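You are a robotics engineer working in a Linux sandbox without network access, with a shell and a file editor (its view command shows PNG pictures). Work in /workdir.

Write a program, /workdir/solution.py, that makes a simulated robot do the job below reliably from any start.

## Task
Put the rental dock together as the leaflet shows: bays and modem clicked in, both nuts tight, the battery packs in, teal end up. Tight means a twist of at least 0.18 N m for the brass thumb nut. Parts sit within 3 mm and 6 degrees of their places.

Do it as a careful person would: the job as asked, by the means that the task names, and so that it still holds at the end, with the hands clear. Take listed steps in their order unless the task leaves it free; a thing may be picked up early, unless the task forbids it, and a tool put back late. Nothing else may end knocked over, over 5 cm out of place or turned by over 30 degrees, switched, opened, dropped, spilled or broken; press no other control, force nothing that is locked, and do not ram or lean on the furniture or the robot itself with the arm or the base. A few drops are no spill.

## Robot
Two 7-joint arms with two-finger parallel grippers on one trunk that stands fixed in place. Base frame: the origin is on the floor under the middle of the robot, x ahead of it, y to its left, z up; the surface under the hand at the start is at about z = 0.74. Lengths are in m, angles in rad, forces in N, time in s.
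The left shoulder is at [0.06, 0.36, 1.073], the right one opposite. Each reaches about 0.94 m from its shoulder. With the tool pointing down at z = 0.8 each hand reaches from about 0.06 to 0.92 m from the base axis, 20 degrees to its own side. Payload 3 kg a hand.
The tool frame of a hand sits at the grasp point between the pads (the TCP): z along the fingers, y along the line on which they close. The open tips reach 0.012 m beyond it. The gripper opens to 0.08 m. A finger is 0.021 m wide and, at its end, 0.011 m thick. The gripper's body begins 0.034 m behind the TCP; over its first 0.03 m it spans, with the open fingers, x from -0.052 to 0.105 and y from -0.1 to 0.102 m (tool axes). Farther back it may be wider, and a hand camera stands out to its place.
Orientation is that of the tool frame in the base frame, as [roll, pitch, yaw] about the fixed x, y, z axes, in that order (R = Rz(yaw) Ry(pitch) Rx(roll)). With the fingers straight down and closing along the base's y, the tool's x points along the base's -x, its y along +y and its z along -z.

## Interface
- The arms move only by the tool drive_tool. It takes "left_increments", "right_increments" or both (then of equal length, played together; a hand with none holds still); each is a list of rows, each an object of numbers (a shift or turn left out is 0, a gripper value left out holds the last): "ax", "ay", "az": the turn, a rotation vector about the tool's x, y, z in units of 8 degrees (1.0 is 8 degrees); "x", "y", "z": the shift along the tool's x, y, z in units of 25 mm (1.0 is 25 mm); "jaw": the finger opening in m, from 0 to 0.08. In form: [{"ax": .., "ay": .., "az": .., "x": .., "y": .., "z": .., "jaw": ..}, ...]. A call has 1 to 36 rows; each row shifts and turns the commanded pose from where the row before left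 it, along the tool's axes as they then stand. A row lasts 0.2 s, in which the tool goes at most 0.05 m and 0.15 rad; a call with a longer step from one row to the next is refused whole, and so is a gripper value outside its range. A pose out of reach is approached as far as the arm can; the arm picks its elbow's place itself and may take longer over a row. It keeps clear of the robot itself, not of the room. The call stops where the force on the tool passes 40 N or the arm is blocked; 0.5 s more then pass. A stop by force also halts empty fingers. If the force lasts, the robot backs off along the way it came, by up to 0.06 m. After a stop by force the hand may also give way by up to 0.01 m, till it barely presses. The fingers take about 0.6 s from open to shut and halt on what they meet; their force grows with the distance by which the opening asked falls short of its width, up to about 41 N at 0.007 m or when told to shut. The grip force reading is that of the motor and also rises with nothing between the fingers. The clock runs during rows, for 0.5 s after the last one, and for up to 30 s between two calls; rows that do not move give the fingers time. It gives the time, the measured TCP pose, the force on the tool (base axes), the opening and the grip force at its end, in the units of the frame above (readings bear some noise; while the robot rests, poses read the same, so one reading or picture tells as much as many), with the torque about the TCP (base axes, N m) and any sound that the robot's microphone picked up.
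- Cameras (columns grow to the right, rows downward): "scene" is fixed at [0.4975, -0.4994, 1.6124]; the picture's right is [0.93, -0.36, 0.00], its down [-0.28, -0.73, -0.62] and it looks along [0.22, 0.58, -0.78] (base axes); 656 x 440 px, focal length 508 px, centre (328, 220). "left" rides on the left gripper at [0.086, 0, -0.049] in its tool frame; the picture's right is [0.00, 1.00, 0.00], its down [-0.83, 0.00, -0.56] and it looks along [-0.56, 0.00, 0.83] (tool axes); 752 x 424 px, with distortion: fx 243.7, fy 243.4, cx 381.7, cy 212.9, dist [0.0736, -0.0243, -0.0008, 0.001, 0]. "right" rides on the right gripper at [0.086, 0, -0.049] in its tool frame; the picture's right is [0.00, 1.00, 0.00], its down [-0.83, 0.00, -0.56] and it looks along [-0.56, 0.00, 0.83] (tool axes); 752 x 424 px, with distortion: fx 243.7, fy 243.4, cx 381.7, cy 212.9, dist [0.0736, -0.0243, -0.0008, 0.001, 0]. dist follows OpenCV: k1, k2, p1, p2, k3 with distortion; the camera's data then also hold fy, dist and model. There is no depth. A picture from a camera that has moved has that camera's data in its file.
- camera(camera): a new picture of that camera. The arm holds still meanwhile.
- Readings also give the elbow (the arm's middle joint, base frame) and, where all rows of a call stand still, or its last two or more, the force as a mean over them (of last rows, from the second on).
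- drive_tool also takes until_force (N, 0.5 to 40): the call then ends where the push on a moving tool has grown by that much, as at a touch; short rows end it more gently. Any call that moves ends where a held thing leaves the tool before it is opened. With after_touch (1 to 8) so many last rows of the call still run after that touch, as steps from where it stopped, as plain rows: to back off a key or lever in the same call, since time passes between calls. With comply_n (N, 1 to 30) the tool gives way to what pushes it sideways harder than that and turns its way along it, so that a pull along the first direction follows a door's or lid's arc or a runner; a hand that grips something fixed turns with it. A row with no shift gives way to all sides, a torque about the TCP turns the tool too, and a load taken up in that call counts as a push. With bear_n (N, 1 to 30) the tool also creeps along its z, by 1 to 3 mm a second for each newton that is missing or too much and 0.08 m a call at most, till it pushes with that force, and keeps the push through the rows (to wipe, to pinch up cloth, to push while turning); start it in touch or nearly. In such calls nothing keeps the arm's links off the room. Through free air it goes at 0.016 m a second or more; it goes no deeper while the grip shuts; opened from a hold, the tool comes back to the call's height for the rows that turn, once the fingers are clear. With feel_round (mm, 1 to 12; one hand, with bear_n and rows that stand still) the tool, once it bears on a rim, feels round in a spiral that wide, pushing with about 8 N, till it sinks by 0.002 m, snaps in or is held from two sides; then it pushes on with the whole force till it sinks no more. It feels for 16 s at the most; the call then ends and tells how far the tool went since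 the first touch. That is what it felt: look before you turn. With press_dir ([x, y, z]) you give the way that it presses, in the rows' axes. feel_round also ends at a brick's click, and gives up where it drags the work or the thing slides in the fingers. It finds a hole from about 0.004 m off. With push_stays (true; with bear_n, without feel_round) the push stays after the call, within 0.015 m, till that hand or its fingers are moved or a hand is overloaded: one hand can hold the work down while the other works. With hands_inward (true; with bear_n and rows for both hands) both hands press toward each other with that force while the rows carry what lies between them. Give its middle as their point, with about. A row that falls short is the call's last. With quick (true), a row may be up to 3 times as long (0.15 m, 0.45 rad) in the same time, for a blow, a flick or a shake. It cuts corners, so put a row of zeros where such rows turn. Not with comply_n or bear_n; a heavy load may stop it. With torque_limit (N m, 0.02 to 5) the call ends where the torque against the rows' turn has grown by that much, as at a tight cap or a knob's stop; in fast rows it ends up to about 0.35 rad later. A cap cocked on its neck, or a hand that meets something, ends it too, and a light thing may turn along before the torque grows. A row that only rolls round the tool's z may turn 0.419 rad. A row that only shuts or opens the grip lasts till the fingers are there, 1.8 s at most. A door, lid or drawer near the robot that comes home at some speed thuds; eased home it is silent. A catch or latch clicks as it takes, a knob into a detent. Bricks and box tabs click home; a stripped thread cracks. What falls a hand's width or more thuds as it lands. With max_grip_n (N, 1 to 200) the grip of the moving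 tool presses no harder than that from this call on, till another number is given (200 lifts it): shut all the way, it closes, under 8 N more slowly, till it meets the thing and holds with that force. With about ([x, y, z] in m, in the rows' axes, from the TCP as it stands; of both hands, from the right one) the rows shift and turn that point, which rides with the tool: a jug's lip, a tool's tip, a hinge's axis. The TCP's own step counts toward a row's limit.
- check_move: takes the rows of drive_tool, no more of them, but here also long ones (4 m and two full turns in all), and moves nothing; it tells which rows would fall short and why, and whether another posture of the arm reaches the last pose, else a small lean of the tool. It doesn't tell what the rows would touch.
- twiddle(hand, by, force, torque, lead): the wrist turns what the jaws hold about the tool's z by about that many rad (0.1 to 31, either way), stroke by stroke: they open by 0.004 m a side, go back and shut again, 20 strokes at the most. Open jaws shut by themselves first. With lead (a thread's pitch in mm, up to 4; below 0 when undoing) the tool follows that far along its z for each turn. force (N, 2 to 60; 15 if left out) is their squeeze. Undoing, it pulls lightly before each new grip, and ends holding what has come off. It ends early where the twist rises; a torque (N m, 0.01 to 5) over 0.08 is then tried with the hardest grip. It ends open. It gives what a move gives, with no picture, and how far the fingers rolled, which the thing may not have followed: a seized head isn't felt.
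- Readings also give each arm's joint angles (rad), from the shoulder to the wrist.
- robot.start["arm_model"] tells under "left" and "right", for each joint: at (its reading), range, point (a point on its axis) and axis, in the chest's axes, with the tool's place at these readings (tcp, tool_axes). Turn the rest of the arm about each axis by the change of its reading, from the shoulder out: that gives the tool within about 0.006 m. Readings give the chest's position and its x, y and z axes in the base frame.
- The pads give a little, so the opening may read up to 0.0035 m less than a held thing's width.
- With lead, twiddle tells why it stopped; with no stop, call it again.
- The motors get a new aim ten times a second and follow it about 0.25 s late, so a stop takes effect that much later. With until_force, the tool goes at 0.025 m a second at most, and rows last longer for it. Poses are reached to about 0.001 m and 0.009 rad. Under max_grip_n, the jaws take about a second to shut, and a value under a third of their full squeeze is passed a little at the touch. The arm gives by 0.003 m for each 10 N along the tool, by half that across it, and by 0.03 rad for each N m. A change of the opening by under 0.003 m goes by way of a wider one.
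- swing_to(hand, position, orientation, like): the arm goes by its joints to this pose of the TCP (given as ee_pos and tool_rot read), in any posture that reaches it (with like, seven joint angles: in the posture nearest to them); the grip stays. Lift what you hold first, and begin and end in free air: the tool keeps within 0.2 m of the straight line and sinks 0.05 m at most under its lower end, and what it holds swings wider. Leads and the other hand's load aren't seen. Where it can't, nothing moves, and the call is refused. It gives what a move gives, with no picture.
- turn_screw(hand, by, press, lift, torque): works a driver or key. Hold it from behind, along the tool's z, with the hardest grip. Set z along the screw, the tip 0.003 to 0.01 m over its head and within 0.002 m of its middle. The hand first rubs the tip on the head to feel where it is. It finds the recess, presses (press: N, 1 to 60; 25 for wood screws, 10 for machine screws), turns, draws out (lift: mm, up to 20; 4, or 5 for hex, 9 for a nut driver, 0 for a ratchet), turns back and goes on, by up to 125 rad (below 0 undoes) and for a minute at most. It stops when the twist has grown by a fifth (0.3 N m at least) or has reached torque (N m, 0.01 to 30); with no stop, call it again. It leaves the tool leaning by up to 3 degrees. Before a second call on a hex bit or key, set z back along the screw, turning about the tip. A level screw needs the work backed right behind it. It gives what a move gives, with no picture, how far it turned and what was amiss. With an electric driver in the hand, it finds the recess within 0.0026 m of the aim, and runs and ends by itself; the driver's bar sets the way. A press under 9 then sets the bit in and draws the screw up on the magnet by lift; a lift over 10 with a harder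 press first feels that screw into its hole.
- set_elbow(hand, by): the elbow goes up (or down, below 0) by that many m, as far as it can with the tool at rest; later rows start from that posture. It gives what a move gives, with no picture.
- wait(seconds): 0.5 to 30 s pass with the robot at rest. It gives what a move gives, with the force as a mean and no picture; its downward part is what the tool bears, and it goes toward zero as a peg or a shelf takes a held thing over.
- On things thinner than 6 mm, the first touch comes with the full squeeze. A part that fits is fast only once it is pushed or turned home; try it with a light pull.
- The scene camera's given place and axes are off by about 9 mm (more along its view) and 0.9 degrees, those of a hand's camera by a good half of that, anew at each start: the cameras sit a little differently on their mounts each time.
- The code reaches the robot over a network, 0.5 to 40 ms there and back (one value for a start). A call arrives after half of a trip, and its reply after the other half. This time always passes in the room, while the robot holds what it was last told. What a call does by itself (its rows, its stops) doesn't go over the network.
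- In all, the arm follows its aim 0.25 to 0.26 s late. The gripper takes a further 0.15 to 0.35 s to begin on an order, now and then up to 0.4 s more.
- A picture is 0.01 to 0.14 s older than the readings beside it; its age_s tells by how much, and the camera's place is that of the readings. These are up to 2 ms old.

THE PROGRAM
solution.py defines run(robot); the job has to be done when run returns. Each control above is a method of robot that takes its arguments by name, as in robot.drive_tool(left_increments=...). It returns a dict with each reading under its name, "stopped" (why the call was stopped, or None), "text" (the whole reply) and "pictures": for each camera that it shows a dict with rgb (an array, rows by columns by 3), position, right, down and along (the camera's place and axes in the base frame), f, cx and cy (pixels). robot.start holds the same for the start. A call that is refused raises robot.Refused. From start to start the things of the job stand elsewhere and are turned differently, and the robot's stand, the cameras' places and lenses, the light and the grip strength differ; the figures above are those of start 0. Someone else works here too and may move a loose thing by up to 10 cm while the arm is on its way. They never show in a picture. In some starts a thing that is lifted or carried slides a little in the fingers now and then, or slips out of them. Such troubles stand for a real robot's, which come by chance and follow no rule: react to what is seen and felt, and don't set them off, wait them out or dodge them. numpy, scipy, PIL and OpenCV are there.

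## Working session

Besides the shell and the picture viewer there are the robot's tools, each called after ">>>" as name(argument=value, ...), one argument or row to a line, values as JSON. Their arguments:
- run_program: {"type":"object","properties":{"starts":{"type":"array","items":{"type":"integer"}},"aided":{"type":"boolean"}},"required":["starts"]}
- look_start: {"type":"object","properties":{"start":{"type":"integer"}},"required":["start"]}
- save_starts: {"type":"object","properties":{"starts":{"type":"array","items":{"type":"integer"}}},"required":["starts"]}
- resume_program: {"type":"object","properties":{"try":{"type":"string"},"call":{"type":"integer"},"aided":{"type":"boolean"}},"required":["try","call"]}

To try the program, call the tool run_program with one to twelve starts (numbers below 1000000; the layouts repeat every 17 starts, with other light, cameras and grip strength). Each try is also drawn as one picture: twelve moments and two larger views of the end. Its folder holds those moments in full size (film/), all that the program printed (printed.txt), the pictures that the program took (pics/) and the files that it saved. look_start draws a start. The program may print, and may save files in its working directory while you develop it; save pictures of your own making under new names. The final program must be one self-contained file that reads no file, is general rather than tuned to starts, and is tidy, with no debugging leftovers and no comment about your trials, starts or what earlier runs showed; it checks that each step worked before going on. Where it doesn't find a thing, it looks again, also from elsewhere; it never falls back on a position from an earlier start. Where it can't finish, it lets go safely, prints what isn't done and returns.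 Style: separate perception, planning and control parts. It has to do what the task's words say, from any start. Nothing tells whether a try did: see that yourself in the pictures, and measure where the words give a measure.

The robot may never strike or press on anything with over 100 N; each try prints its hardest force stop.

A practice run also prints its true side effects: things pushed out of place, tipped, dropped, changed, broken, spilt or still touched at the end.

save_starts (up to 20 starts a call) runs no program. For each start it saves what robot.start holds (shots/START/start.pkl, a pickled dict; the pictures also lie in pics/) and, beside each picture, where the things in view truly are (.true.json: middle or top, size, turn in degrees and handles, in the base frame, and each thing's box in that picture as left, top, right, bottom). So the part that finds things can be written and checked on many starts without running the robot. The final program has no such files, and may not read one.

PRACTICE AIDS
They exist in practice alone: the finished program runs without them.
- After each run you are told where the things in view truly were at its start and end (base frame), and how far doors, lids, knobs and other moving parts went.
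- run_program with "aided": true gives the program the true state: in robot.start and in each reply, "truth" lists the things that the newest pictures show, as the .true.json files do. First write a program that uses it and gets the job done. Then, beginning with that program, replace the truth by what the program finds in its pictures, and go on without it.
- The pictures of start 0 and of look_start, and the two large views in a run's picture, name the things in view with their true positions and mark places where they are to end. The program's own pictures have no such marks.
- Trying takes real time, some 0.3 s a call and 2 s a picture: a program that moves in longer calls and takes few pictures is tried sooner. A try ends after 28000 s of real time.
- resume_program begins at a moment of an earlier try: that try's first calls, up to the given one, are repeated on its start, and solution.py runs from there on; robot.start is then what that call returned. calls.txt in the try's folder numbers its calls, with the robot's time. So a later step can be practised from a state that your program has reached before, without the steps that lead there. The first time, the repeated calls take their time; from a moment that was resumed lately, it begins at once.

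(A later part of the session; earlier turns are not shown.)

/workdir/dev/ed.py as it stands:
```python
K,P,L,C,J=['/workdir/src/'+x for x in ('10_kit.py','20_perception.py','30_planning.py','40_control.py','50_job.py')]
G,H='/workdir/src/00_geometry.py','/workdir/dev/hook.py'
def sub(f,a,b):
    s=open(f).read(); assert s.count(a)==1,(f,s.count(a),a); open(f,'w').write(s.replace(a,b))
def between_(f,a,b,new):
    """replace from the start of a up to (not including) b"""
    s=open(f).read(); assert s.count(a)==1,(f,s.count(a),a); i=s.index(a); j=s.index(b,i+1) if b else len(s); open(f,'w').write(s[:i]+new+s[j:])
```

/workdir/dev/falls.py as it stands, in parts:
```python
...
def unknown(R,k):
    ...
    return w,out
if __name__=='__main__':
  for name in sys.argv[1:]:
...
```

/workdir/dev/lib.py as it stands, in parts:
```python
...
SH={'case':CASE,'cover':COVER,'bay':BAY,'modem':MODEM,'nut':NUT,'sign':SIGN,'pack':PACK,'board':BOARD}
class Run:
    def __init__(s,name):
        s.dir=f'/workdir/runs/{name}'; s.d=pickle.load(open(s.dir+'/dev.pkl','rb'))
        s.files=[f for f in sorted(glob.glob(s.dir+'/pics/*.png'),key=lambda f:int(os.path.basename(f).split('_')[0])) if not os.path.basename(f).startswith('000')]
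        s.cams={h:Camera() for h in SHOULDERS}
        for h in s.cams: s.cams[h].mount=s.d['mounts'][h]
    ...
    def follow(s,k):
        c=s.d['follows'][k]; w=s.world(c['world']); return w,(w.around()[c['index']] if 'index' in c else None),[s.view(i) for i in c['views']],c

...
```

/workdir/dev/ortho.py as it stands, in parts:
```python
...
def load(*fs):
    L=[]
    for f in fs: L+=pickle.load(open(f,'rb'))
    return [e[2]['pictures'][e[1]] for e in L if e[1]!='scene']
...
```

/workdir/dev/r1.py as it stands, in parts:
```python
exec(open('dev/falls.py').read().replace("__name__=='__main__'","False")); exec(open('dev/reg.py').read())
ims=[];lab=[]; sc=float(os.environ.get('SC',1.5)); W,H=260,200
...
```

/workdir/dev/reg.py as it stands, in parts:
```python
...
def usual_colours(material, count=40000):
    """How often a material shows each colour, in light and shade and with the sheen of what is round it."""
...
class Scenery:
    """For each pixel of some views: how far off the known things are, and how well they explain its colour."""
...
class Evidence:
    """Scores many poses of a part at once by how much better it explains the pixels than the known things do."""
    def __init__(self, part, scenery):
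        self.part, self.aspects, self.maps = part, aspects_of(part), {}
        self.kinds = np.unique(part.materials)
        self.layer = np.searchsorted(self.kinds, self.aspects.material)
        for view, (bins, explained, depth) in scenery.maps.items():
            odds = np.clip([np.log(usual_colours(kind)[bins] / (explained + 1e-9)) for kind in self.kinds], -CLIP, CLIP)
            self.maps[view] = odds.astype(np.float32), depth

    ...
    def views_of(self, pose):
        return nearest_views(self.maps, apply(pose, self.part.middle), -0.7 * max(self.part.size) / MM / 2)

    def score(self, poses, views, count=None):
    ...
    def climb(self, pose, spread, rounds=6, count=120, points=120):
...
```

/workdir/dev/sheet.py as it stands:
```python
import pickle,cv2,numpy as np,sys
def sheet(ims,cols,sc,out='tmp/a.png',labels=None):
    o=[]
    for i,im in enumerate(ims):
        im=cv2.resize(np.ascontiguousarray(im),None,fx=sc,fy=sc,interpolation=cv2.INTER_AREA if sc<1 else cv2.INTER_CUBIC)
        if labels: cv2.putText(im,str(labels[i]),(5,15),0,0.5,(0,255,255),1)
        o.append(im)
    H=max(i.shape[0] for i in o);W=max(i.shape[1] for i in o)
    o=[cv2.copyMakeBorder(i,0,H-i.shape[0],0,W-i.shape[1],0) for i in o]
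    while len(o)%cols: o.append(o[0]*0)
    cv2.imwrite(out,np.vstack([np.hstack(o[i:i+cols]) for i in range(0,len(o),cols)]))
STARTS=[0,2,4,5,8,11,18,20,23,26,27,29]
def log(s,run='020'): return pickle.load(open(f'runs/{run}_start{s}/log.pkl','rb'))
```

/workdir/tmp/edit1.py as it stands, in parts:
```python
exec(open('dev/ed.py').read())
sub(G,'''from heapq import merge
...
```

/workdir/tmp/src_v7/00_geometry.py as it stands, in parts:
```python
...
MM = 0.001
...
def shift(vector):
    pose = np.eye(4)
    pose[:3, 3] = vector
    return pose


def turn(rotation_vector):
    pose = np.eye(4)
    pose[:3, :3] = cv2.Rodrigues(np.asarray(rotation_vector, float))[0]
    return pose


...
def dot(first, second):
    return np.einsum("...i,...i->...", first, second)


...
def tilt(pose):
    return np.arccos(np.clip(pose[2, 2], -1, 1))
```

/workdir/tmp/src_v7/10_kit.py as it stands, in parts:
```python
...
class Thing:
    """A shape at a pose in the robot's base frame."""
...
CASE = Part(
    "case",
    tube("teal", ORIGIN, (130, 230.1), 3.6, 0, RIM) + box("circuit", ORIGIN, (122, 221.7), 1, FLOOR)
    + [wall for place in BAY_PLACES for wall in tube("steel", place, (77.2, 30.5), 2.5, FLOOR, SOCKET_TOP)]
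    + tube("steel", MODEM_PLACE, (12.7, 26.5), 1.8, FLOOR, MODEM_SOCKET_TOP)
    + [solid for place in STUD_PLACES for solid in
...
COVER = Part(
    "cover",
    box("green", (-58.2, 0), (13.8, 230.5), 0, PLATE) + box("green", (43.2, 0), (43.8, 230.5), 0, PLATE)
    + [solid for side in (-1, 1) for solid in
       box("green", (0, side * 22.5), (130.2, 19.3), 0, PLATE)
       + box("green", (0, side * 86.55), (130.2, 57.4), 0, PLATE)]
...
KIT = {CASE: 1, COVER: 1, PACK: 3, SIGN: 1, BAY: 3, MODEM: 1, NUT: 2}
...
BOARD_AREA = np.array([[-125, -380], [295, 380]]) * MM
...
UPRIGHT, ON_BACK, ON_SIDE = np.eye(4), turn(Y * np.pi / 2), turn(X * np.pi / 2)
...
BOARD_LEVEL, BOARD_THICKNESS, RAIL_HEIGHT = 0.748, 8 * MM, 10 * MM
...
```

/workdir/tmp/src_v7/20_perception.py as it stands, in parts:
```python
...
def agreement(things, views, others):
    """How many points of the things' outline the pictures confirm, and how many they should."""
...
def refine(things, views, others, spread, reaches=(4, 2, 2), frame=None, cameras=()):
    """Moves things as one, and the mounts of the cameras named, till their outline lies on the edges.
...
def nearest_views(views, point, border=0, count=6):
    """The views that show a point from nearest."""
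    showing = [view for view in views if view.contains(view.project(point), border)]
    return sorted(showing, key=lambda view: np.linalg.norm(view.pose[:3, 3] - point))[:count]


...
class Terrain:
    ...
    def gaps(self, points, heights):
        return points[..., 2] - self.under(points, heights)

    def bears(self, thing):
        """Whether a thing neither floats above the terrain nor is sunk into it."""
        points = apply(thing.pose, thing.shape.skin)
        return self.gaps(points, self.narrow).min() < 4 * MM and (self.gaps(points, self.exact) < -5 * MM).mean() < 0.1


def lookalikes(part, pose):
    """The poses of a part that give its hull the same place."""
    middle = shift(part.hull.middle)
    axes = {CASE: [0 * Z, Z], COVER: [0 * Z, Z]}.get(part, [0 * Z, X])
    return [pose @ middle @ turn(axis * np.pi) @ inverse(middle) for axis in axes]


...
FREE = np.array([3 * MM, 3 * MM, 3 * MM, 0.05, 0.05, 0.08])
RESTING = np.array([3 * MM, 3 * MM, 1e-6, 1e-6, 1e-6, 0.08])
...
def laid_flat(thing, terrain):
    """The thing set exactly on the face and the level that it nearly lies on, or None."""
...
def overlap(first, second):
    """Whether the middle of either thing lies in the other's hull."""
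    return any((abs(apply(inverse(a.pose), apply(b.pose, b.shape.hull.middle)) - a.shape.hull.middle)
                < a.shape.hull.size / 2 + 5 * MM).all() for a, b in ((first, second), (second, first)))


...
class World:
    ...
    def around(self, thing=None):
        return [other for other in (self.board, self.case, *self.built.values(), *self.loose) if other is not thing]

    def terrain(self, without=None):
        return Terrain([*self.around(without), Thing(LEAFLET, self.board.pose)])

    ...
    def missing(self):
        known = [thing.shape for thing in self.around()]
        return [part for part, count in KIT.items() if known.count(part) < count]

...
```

View /workdir/tmp/a.png

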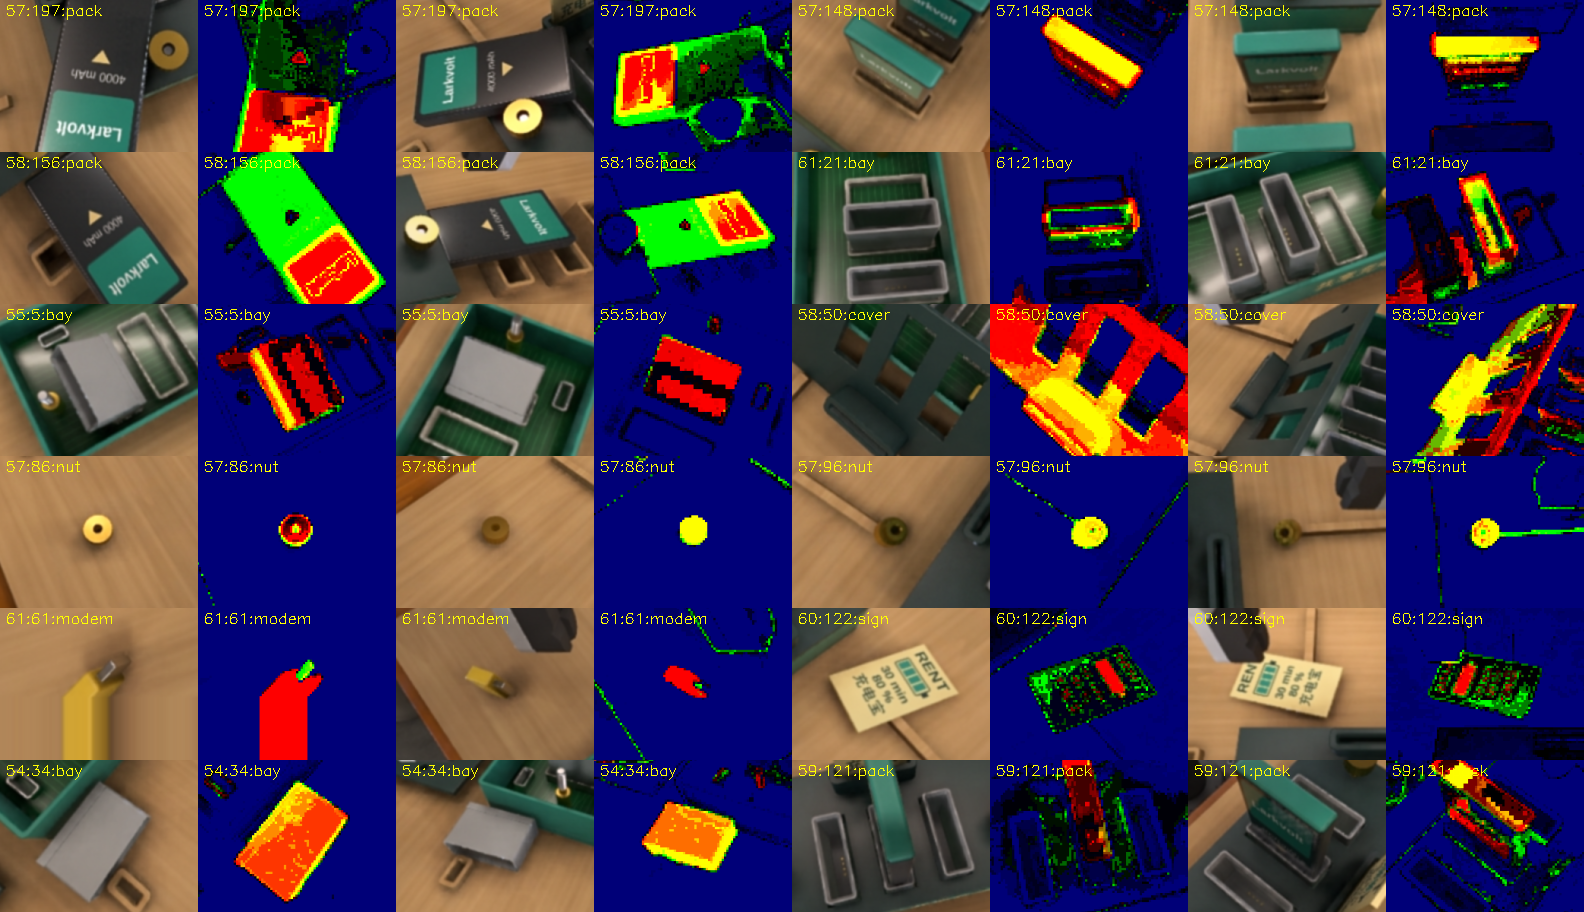

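```bash
cd /workdir && python - <<'E'
exec(open('dev/ed.py').read())
f='dev/reg.py'
sub(f,"""            odds = np.clip([np.log(usual_colours(kind)[bins] / (explained + 1e-9)) for kind in self.kinds], -CLIP, CLIP)
""","""            own = np.array([usual_colours(kind)[bins] for kind in self.kinds])
            doubt = 0.15 * np.maximum(own.max(0), explained)
            odds = np.log((own + doubt) / (explained + doubt))
""")
E
cat >> dev/reg.py <<'E'

    def best_of(self, poses, count):
        """The best scoring of many poses, leaving out those much like a better one."""
        middles = poses[:, :3] @ np.r_[self.part.middle, 1]
        cells, scores, best = np.round(middles[:, :2] / 0.06) @ (100, 1), np.zeros(len(poses)), []
        for cell in np.unique(cells):
            members = np.flatnonzero(cells == cell)
            for chunk in np.array_split(members, len(members) // 1500 + 1):
                total, weight = self.score(poses[chunk], self.views_of(poses[members[len(members) // 2]]), 32)
                scores[chunk] = total / np.sqrt(weight + 1e-3) + 10
        while len(best) < count and scores.max(initial=0) > 0:
            best.append(poses[scores.argmax()])
            distance = np.linalg.norm(middles - middles[scores.argmax()], axis=1) / max(self.part.size)
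            alike = abs(dot(poses[:, :3, :3].transpose(0, 2, 1), best[-1][:3, :3].T))[:, 2 * self.part.round:].min(1) > 0.85
            scores[(distance < 0.4) & alike] = 0
            scores[distance < 0.6] = 10 + (scores[distance < 0.6] - 10) * 0.9
        return best

def proposals(evidence, area, terrain, count=20000):
    """Poses round the points above the terrain where a part's colours show: half lie flat, half are turned at random."""
    part, random = evidence.part, np.random.default_rng(0)
    step = np.clip(np.median(part.size) / 6, 5 * MM, 14 * MM)
    axes = [np.arange(low, high, step) for low, high in (*area.T, BOARD_LEVEL + np.array([0, 0.17]))]
    grid = np.stack(np.meshgrid(*axes), -1).reshape(len(axes[1]), -1, 3)
    grid = grid[(terrain.gaps(grid, terrain.exact) > -0.2 * part.size[2]) & (terrain.gaps(grid, terrain.wide) < 0.6 * max(part.size))]
    probes = np.array([0 * X, X, Y, -X, -Y]) * np.median(part.size) * (0.3 if part in (COVER, CASE) else 0.15)
    presence = evidence.presence(grid[:, None] + probes).mean(1)
    chances = np.maximum(presence - min(presence.max() - 0.35, 0.15), 0) ** 3
    turns = random.normal(size=(count, 4)) * ((0.15, 0.15, 1, 1) if part in (COVER, CASE) else 1)
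    poses = np.tile(np.eye(4), (count, 1, 1))
    poses[:, :3, :3] = Rotation.from_quat(turns).as_matrix()
    stances = [UPRIGHT] if part in (COVER, CASE) else [UPRIGHT, ON_BACK, ON_SIDE]
    poses[::2] = np.array([turn(Z * yaw) @ stance for yaw in np.arange(0, 6.28, 0.1) for stance in stances])[random.integers(63 * len(stances), size=count // 2)]
    poses[:, :3, 3] = grid[random.choice(len(grid), count, p=chances / chances.sum())] + random.uniform(-0.5, 0.5, (count, 3)) * step
    return poses @ shift(-part.middle), step

def candidates(part, scenery, others, area, terrain, K=12, M=5):
    evidence = Evidence(part, scenery)
    poses, step = proposals(evidence, area, terrain)
    sway = np.clip(12 * MM / max(part.size), 0.08, 0.35)
    spread = np.r_[[step] * 3, [1.5*sway] * 3]
    found = []
    for pose in evidence.best_of(poses, K + 3 * KIT[part]):
        pose = evidence.climb(pose, spread, 5, 80, 64)[0]
        both = np.array(lookalikes(part, pose)); total, weight = evidence.score(both, evidence.views_of(pose))
        found.append((total.max() / np.sqrt(weight.max() + 1e-3), both[total.argmax()]))
    out = []
    for merit, pose in sorted(found, key=lambda f: -f[0]):
        if merit < 0 or sum(overlap(o[0], Thing(part, pose)) for o in out) >= M*2 or len(out) > 4*M: continue
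        near = evidence.views_of(pose)
        pose = evidence.climb(pose, spread / 2, 5, 80, 300)[0]
        if any(np.linalg.norm(Thing(part,pose).middle-Thing(part,o[5]).middle)<3*MM and abs(pose[:3,:3].T@o[5][:3,:3]).diagonal()[2*part.round:].min()>0.98 for o in out): continue
        for guess in lookalikes(part, pose):
            free = Thing(part, guess)
            refine([free], near, others, FREE, (4, 3, 2))
            flat = laid_flat(free, terrain)
            if flat: refine([flat], near, others, RESTING, (4, 3, 2))
            for thing in (free, flat):
                if thing:
                    total, weight = evidence.score(thing.pose[None], near)
                    out.append((thing, total[0], weight[0], agreement([thing], near, others), thing is flat, pose, terrain.bears(thing)))
    return out
E
cat > dev/cases.py <<'E'
# builds the list of search cases: (run,k,part)
exec(open('dev/falls.py').read().replace("__name__=='__main__'","False"))
C=[]
for name in sorted(os.path.basename(d) for d in glob.glob('runs/0[23][09]_*') if glob.glob(d+'/pics/*.png')):
    R=Run(name); seen=[]
    for k,c in enumerate(R.d['follows']):
        if 'stock' not in c or k==0: continue
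        w,out=unknown(R,k); out=[o for o in out if o[0]!='leaflet' and o[1]['centre'][2]>0.7]
        if len(out)>2: continue
        for n,x in out:
            key=(n,tuple(np.round(np.array(x['centre'])/0.015)))
            if key in seen or not any(p.name==n for p in w.missing()): continue
            if len(nearest_views(R.follow(k)[2],np.array(x['centre']),10))<2: continue
            seen.append(key); C.append((name,k,n,x))
pickle.dump(C,open('tmp/cases.pkl','wb')); print(len(C))
E
python dev/cases.py
cat > dev/r2.py <<'E'
exec(open('dev/lib.py').read()); exec(open('dev/reg.py').read())
from multiprocessing import Pool
C=pickle.load(open('tmp/cases.pkl','rb'))
def one(c):
    name,k,n,x=c; R=Run(name); w,_,V,_c=R.follow(k); t0=time.time()
    area=w.board.pose[:2,3]+BOARD_AREA+[[-0.03],[0.03]]
    out=candidates(SH[n],Scenery(V,w.around()),w.around(),area,w.terrain())
    rows=[dict(pose=t.pose,total=a,weight=b,ok=ag[0],n=ag[1],flat=f,bears=be,err=np.linalg.norm(t.middle-x['centre'])*1e3,dt=abs(np.degrees(tilt(t.pose))-x['tilt'])) for t,a,b,ag,f,_,be in out]
    return c,rows,time.time()-t0
if __name__=='__main__':
    cv2.setNumThreads(1)
    sel=[c for c in C if len(sys.argv)<2 or c[2] in sys.argv[1:] or '%s:%d'%(c[0][9:],c[1]) in sys.argv[1:]]
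    with Pool(2) as p: res=p.map(one,sel,1)
    pickle.dump(res,open('tmp/r2.pkl','wb'))
E
cat > dev/r3.py <<'E'
import pickle,numpy as np,sys
res=pickle.load(open('/workdir/tmp/r2.pkl','rb')); good=0
for (name,k,n,x),rows,dt in res:
    top=max([r['total'] for r in rows],default=1)
    for r in rows: r['sh']=r['ok']/max(r['n'],20); r['m']=r['sh']+0.06*r['flat']+0.7*r['total']/abs(top); r['good']=r['err']<2.5 and r['dt']<7
    rows.sort(key=lambda r:-r['m']); f=lambda r:'[%.2f/%d %.2f %.2f%s e%.0f t%.0f%s]'%(r['sh'],r['n'],r['total']/top,r['total']/max(r['weight'],1e-9),'F' if r['flat'] else '',r['err'],r['dt'],'' if r['bears'] else ' X')
    g=[r for r in rows if r['good']]; b=[r for r in rows if not r['good']]; ok=bool(rows) and rows[0]['good']; good+=ok
    if not ok or len(sys.argv)>1: print('ok ' if ok else 'BAD',name[9:],k,n,'t%d'%x['tilt'],'%.0fs'%dt,'good',*map(f,g[:1]),'bad',*map(f,b[:1]))
print(good,len(res),np.mean([r[2] for r in res]))
E
export OMP_NUM_THREADS=1 OPENBLAS_NUM_THREADS=1; time python dev/r2.py; python dev/r3.py all
```

```text
53multiprocessing.pool.RemoteTraceback: 
"""
Traceback (most recent call last):
  File "/workdir/dev/r2.py", line 7, in one
    out=candidates(SH[n],Scenery(V,w.around()),w.around(),area,w.terrain())
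  File "<string>", line 168, in candidates
  File "/workdir/src/20_perception.py", line 239, in refine
    gaps, slopes = np.concatenate(gaps), np.concatenate(slopes)
                   ~~~~~~~~~~~~~~^^^^^^
ValueError: need at least one array to concatenate
"""

The above exception was the direct cause of the following exception:

Traceback (most recent call last):
  File "/workdir/dev/r2.py", line 13, in <module>
    with Pool(2) as p: res=p.map(one,sel,1)
                           ~~~~~^^^^^^^^^^^
ValueError: need at least one array to concatenate

real	1m21.687s
user	2m15.771s
sys	0m21.893s
Traceback (most recent call last):
  File "/workdir/dev/r3.py", line 2, in <module>
    res=pickle.load(open('/workdir/tmp/r2.pkl','rb')); good=0
                    ~~~~^^^^^^^^^^^^^^^^^^^^^^^^^^^^
FileNotFoundError: [Errno 2] No such file or directory: '/workdir/tmp/r2.pkl'
```

```bash
cd /workdir && ls && wc -l src/* && cat src/00_geometry.py src/10_kit.py
```

```text
dev
mk.py
pics
runs
shots
solution.py
src
start0
summ.py
tmp
   74 src/00_geometry.py
  210 src/10_kit.py
  640 src/20_perception.py
  347 src/30_planning.py
  183 src/40_control.py
  381 src/50_job.py
 1835 total
"""Puts the power bank rental dock together.

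The file has five parts: geometry, the kit's drawings, perception, planning and control.
The job itself, which ties them together, stands at the end.
"""
from collections import namedtuple
from functools import lru_cache
from itertools import groupby, product

import cv2
import numpy as np
from scipy.spatial.transform import Rotation

# ======================================================================================
# Geometry: poses are 4 x 4 matrices, lengths are in metres, angles in radians.
# ======================================================================================

MM = 0.001
X, Y, Z = np.eye(3)


def shift(vector):
    pose = np.eye(4)
    pose[:3, 3] = vector
    return pose


def turn(rotation_vector):
    pose = np.eye(4)
    pose[:3, :3] = cv2.Rodrigues(np.asarray(rotation_vector, float))[0]
    return pose


def inverse(pose):
    result = np.eye(4)
    result[:3, :3] = pose[:3, :3].T
    result[:3, 3] = -pose[:3, 3] @ pose[:3, :3]
    return result


def apply(pose, points):
    return np.asarray(points) @ pose[:3, :3].T + pose[:3, 3]


def nudge(step):
    """The pose of a small step given as shift and rotation vector."""
    return shift(step[:3]) @ turn(step[3:])


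def rotation_between(first, second):
    """Rotation vector, in the first pose's axes, that turns it into the second."""
    return Rotation.from_matrix(first[:3, :3].T @ second[:3, :3]).as_rotvec()


def unit(vectors):
    return vectors / np.sqrt(dot(vectors, vectors) + 1e-24)[..., None]


def dot(first, second):
    return np.einsum("...i,...i->...", first, second)


def wrap(angle, period=2 * np.pi):
    return (angle + period / 2) % period - period / 2


def heading(pose):
    return np.arctan2(pose[1, 0], pose[0, 0])


def tilt(pose):
    return np.arccos(np.clip(pose[2, 2], -1, 1))


# ======================================================================================
# The kit's drawings, in millimetres. A shape's origin is the middle of its underside and
# its axes are those of the finished dock: x to the back, y to the left, z up.
# ======================================================================================

COLOURS = {
    "room": (75, 70, 64), "wood": (178, 134, 88), "table": (135, 77, 36),
    "teal": (48, 122, 103), "circuit": (43, 78, 47), "steel": (150, 146, 138),
    "grey": (140, 133, 128), "yellow": (230, 180, 52), "brass": (140, 106, 40), "knurl": (190, 120, 26),
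    "green": (52, 66, 62), "black": (30, 29, 27), "card": (235, 190, 113),
    "shade": (40, 39, 38), "bore": (85, 58, 20), "plug": (100, 85, 70), "hand": (1, 1, 1),
}
MATERIALS = list(COLOURS)

Solid = namedtuple("Solid", "material low high round")
Edges = namedtuple("Edges", "point along first second radius solid")


def box(material, middle, size, bottom, top, round_=False):
    middle, half = np.array(middle, float), np.array(size, float) / 2
    return [Solid(MATERIALS.index(material), np.r_[middle - half, bottom] * MM,
                  np.r_[middle + half, top] * MM, round_)]


def cylinder(material, middle, diameter, bottom, top):
    return box(material, middle, (diameter, diameter), bottom, top, True)


def tube(material, middle, size, wall, bottom, top):
    (x, y), (length, width) = middle, size
    return [solid for side in (-0.5, 0.5) for solid in
            box(material, (x + side * (length - wall), y), (wall, width), bottom, top)
            + box(material, (x, y + side * (width - wall)), (length, wall), bottom, top)]


def box_edges(solid, spacing, radii):
    """Points along a box's rounded edges, each with the normals of its two faces."""
    middle, half = (solid.low + solid.high) / 2, (solid.high - solid.low) / 2
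    axes = np.eye(3)
    for a, sign_b, sign_c in product(range(3), (-1, 1), (-1, 1)):
        span, radius = half[a] - 2.5 * MM, radii[a]
        first, second = sign_b * axes[a - 1], sign_c * axes[a - 2]
        if span > 0.6 * MM:
            for place in np.linspace(-span, span, 2 + int(2 * span / spacing)):
                yield (middle + (first + second) * (half - radius) + place * axes[a],
                       axes[a], first, second, radius)


def cylinder_edges(solid, spacing, radii):
    """Points on a cylinder's rims, and on its axis for the outline of its side."""
    middle, half = (solid.low + solid.high) / 2, (solid.high - solid.low) / 2
    for angle in np.linspace(0, 2 * np.pi, max(10, int(7 * half[0] / spacing)), endpoint=False):
        out = np.array([np.cos(angle), np.sin(angle), 0])
        for face in (Z, -Z):
            yield middle + (out + face) * (half - radii[0]), np.cross(Z, out), out, face, radii[0]
    span = half[2] - 2.5 * MM
    if span > 0.6 * MM:
        for place, along in product(np.linspace(-span, span, 2 + int(2 * span / spacing)), (Z, -Z)):
            yield middle + place * Z, along, 0 * Z, 0 * Z, half[0]


class Shape:
    """A union of boxes and upright cylinders, with sample points along its edges.

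    rounding is the radius of the edges, or three of them for those along x, y and z."""

    def __init__(self, solids, spacing=3.0, rounding=0.3):
        self.materials, self.lows, self.highs, self.rounds = map(np.array, zip(*solids))
        self.low, self.high = self.lows.min(0), self.highs.max(0)
        self.middle, self.size = (self.low + self.high) / 2, self.high - self.low
        samples = [(*edge, index) for index, solid in enumerate(solids) for edge in
                   (cylinder_edges if solid.round else box_edges)(solid, spacing * MM, np.ones(3) * rounding * MM)]
        self.edges = edges = Edges(*map(np.array, zip(*samples)))
        self.corners = edges.point + edges.radius[:, None] * (edges.first + edges.second)


def surface(shape, spacing):
    """Points all over the faces of a shape's solids."""
    points = []
    for low, high, round_ in zip(shape.lows, shape.highs, shape.rounds):
        grid = np.array(list(product(*(np.linspace(a, b, 2 + int((b - a) / spacing)) for a, b in zip(low, high)))))
        grid = grid[((grid == low) | (grid == high)).any(1)]
        if round_:
            outward = (grid - (low + high) / 2) * (1, 1, 0)
            grid += unit(outward) * abs(outward).max(1, keepdims=True) - outward
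        points.extend(grid)
    return np.array(points)


class Part(Shape):
    """A part of the kit. Its hull, of one colour class, is what the search looks for;
    half_turn says that it is the same when turned by 180 degrees about its z."""

    def __init__(self, name, solids, hull, spacing, rounding, half_turn=True):
        super().__init__(solids, spacing, rounding)
        self.name, self.half_turn = name, half_turn
        self.skin = surface(self, 1.5 * spacing * MM)
        self.hull = Shape(hull, max(hull[0].high - hull[0].low) / MM / 4, 0)
        self.round = hull[0].round


class Thing:
    """A shape at a pose in the robot's base frame."""

    def __init__(self, shape, pose):
        self.shape, self.pose = shape, pose

    @property
    def middle(self):
        return apply(self.pose, self.shape.middle)

    @property
    def points(self):
        return apply(self.pose, self.shape.corners)

    @property
    def bottom(self):
        return self.points[:, 2].min()


def at(place, height=0):
    return shift(np.r_[place, height] * MM)


ORIGIN = (0, 0)
BAY_PLACES = [(-15, 45), (-15, 0), (-15, -45)]
STUD_PLACES = [(-15, 95), (-15, -95)]
MODEM_PLACE, SIGN_PLACE = (44, 70), (48.1, 0)
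FLOOR, RIM, SOCKET_TOP, MODEM_SOCKET_TOP, STUD_TOP = 12, 46, 23, 20.5, 71
PLATE, HOLDER_TOP, BAY_FLOOR = 6, 26, 8

CASE = Part(
    "case",
    tube("teal", ORIGIN, (130, 230.1), 3.6, 0, RIM) + box("circuit", ORIGIN, (122, 221.7), 1, FLOOR)
    + [wall for place in BAY_PLACES for wall in tube("steel", place, (77.2, 30.5), 2.5, FLOOR, SOCKET_TOP)]
    + tube("steel", MODEM_PLACE, (12.7, 26.5), 1.8, FLOOR, MODEM_SOCKET_TOP)
    + [solid for place in STUD_PLACES for solid in
       cylinder("brass", place, 13.7, FLOOR, RIM - 0.4) + cylinder("steel", place, 7.5, RIM - 0.4, STUD_TOP - 1.3)],
    box("teal", ORIGIN, (130, 230), 0, RIM), 5, (0, 0, 3.2), half_turn=False)
COVER = Part(
    "cover",
    box("green", (-58.2, 0), (13.8, 230.5), 0, PLATE) + box("green", (43.2, 0), (43.8, 230.5), 0, PLATE)
    + [solid for side in (-1, 1) for solid in
       box("green", (0, side * 22.5), (130.2, 19.3), 0, PLATE)
       + box("green", (0, side * 86.55), (130.2, 57.4), 0, PLATE)]
    + [hole for place in STUD_PLACES for hole in cylinder("black", place, 9.9, PLATE - 1, PLATE + 0.05)]
    + tube("green", SIGN_PLACE, (18, 71), 5, PLATE, HOLDER_TOP)
    + box("black", SIGN_PLACE, (8, 61), PLATE, PLATE + 1),
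    box("green", ORIGIN, (130, 230), 0, PLATE), 5, 0.3, half_turn=False)
BAY = Part("bay", tube("grey", ORIGIN, (70.2, 23.3), 1.65, 0, 50) + box("grey", ORIGIN, (68, 21), 0, 2)
           + box("shade", ORIGIN, (64, 16.3), 47.2, 47.3), box("grey", ORIGIN, (70, 23), 0, 50), 2.5, (0.1, 0.1, 2.6))
MODEM = Part("modem", box("yellow", ORIGIN, (14, 30), 10, 31) + box("plug", ORIGIN, (6, 20.3), 0, 10),
             box("yellow", ORIGIN, (14, 30), 10, 31), 1.5, 1.3)
NUT = Part("nut", cylinder("knurl", ORIGIN, 26.2, 5, 16) + cylinder("brass", ORIGIN, 26.1, 4.95, 16.05)
           + cylinder("brass", ORIGIN, 16.3, 0, 5) + cylinder("bore", ORIGIN, 8.5, -0.05, 16.1),
           cylinder("brass", ORIGIN, 26, 5, 16), 1.5, 0.15)
SIGN_PRINT = [("teal", y, 6.6, 70.7, 83.2) for y in (-14.35, -6.15, 2.05, 10.25)] + [
    ("green", -19.9, 2.5, 93.2, 104.4), ("green", 16.9, 2.4, 93.2, 102.4), ("green", 16.9, 9.9, 102.4, 104.4)]
SIGN = Part("sign", box("card", ORIGIN, (3.1, 56), 0, 110)
            + [mark for face, (ink, y, width, bottom, top) in product((-1, 1), SIGN_PRINT)
               for mark in box(ink, (face, face * y), (1.2, width), bottom, top)],
            box("card", ORIGIN, (3.1, 56), 0, 110), 3, 0.1)
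PACK = Part("pack", box("black", ORIGIN, (61.7, 14.6), 0, 118) + box("teal", ORIGIN, (61.7, 14.6), 118, 120)
            + box("teal", ORIGIN, (52, 14.7), 68, 113), box("black", ORIGIN, (62, 15), 0, 120), 3, 1.2)
KIT = {CASE: 1, COVER: 1, PACK: 3, SIGN: 1, BAY: 3, MODEM: 1, NUT: 2}

# The work board with its rails and stands, on its table; the origin is the case's place on it.
BOARD_AREA = np.array([[-125, -380], [295, 380]]) * MM
BOARD = Shape(
    box("wood", (85, 0), (420, 760), -8, 0) + box("table", (250, 0), (780, 818), -30, -8)
    + box("wood", (170, 75), (120, 10), 0, 10) + box("wood", (170, -75), (120, 10), 0, 10)
    + tube("wood", (55, 190), (18, 32), 4, 0, 8) + tube("wood", (165, -260), (15, 67), 5, 0, 25)
    + [wall for y in (-180, -235, -290) for wall in tube("wood", (-25, y), (74, 27), 3.5, 0, 28)], 8)
UPRIGHT, ON_BACK, ON_SIDE = np.eye(4), turn(Y * np.pi / 2), turn(X * np.pi / 2)
STANCES = {BAY: [UPRIGHT, ON_SIDE], MODEM: [UPRIGHT, ON_BACK], NUT: [UPRIGHT, ON_BACK], COVER: [UPRIGHT],
           SIGN: [ON_BACK], PACK: [ON_SIDE]}
STANDS = {PACK: [at((-25, y)) for y in (-180, -235, -290)], SIGN: [at((165, -260))]}
LEAFLET = Shape([stair for k in range(10) for stair in box("card", (410 + 11 * k, 0), (200, 800), 0, 30 * k + 30)], 50)
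BOARD_LEVEL, BOARD_THICKNESS, RAIL_HEIGHT = 0.748, 8 * MM, 10 * MM

# The leaflet's steps. A part goes to a place in the case, or in the part of the step that
# is its host. It meets the first rim at the height entry above that place and is past
# all rims below the height inside; push seats it.
Step = namedtuple("Step", "name part host place entry inside push")
STEPS = (
    [Step(f"bay {n}", BAY, None, at(place, FLOOR), (SOCKET_TOP - FLOOR) * MM, 9 * MM, 25)
     for n, place in enumerate(BAY_PLACES, 1)]
    + [Step("modem", MODEM, None, at(MODEM_PLACE, FLOOR), (MODEM_SOCKET_TOP - FLOOR) * MM, 7 * MM, 25),
       Step("cover", COVER, None, at(ORIGIN, RIM), (STUD_TOP - RIM) * MM, 3 * MM, 0)]
    + [Step(f"nut {n}", NUT, None, at(place, RIM + PLATE), (STUD_TOP - RIM - PLATE) * MM, 11 * MM, 0)
       for n, place in enumerate(STUD_PLACES, 1)]
    + [Step("sign", SIGN, "cover", at(SIGN_PLACE, PLATE), (HOLDER_TOP - PLATE) * MM, 4 * MM, 0)]
    + [Step(f"pack {n}", PACK, f"bay {n}", at(ORIGIN, BAY_FLOOR), (50 - BAY_FLOOR) * MM, 4 * MM, 0) for n in (2, 1, 3)])
THREAD_LEAD, THREAD_LENGTH = 1.25 * MM / (2 * np.pi), 7.5 * MM

# The gripper in its tool frame: boxes and balls for its body, a finger's thickness from root to tip.
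HAND = Shape(box("hand", ORIGIN, (64, 204), -125, -33) + box("hand", ORIGIN, (92, 50), -125, -44)
             + box("hand", (7, 0), (122, 94), -125, -48)
             + box("hand", (89, 0), (42, 32), -110, -49) + box("hand", ORIGIN, (120, 120), -280, -125), 100)
HAND_BALLS, BALL_RADIUS = np.array([(0, y, -74) for y in (-57, -25, 25, 57)]) * MM, 50 * MM
FINGER_PROFILE = [(27, -40, -13), (24, -13, -9), (19, -9, -4), (15.5, -4, 1), (13.5, 1, 6), (12, 6, 12)]
WIDEST = 0.08


def finger_shape(opening, margin=0):
    """Both fingers, oversize by a margin in millimetres on all but their inner faces."""
    inner = opening / MM / 2
    return Shape([solid for side in (-1, 1) for thickness, back, front in FINGER_PROFILE for solid in
                  box("hand", (0, side * (inner + thickness / 2 + margin)),
                      (21 + 2 * margin, thickness + 2 * margin), back, front + margin)], 100)
```

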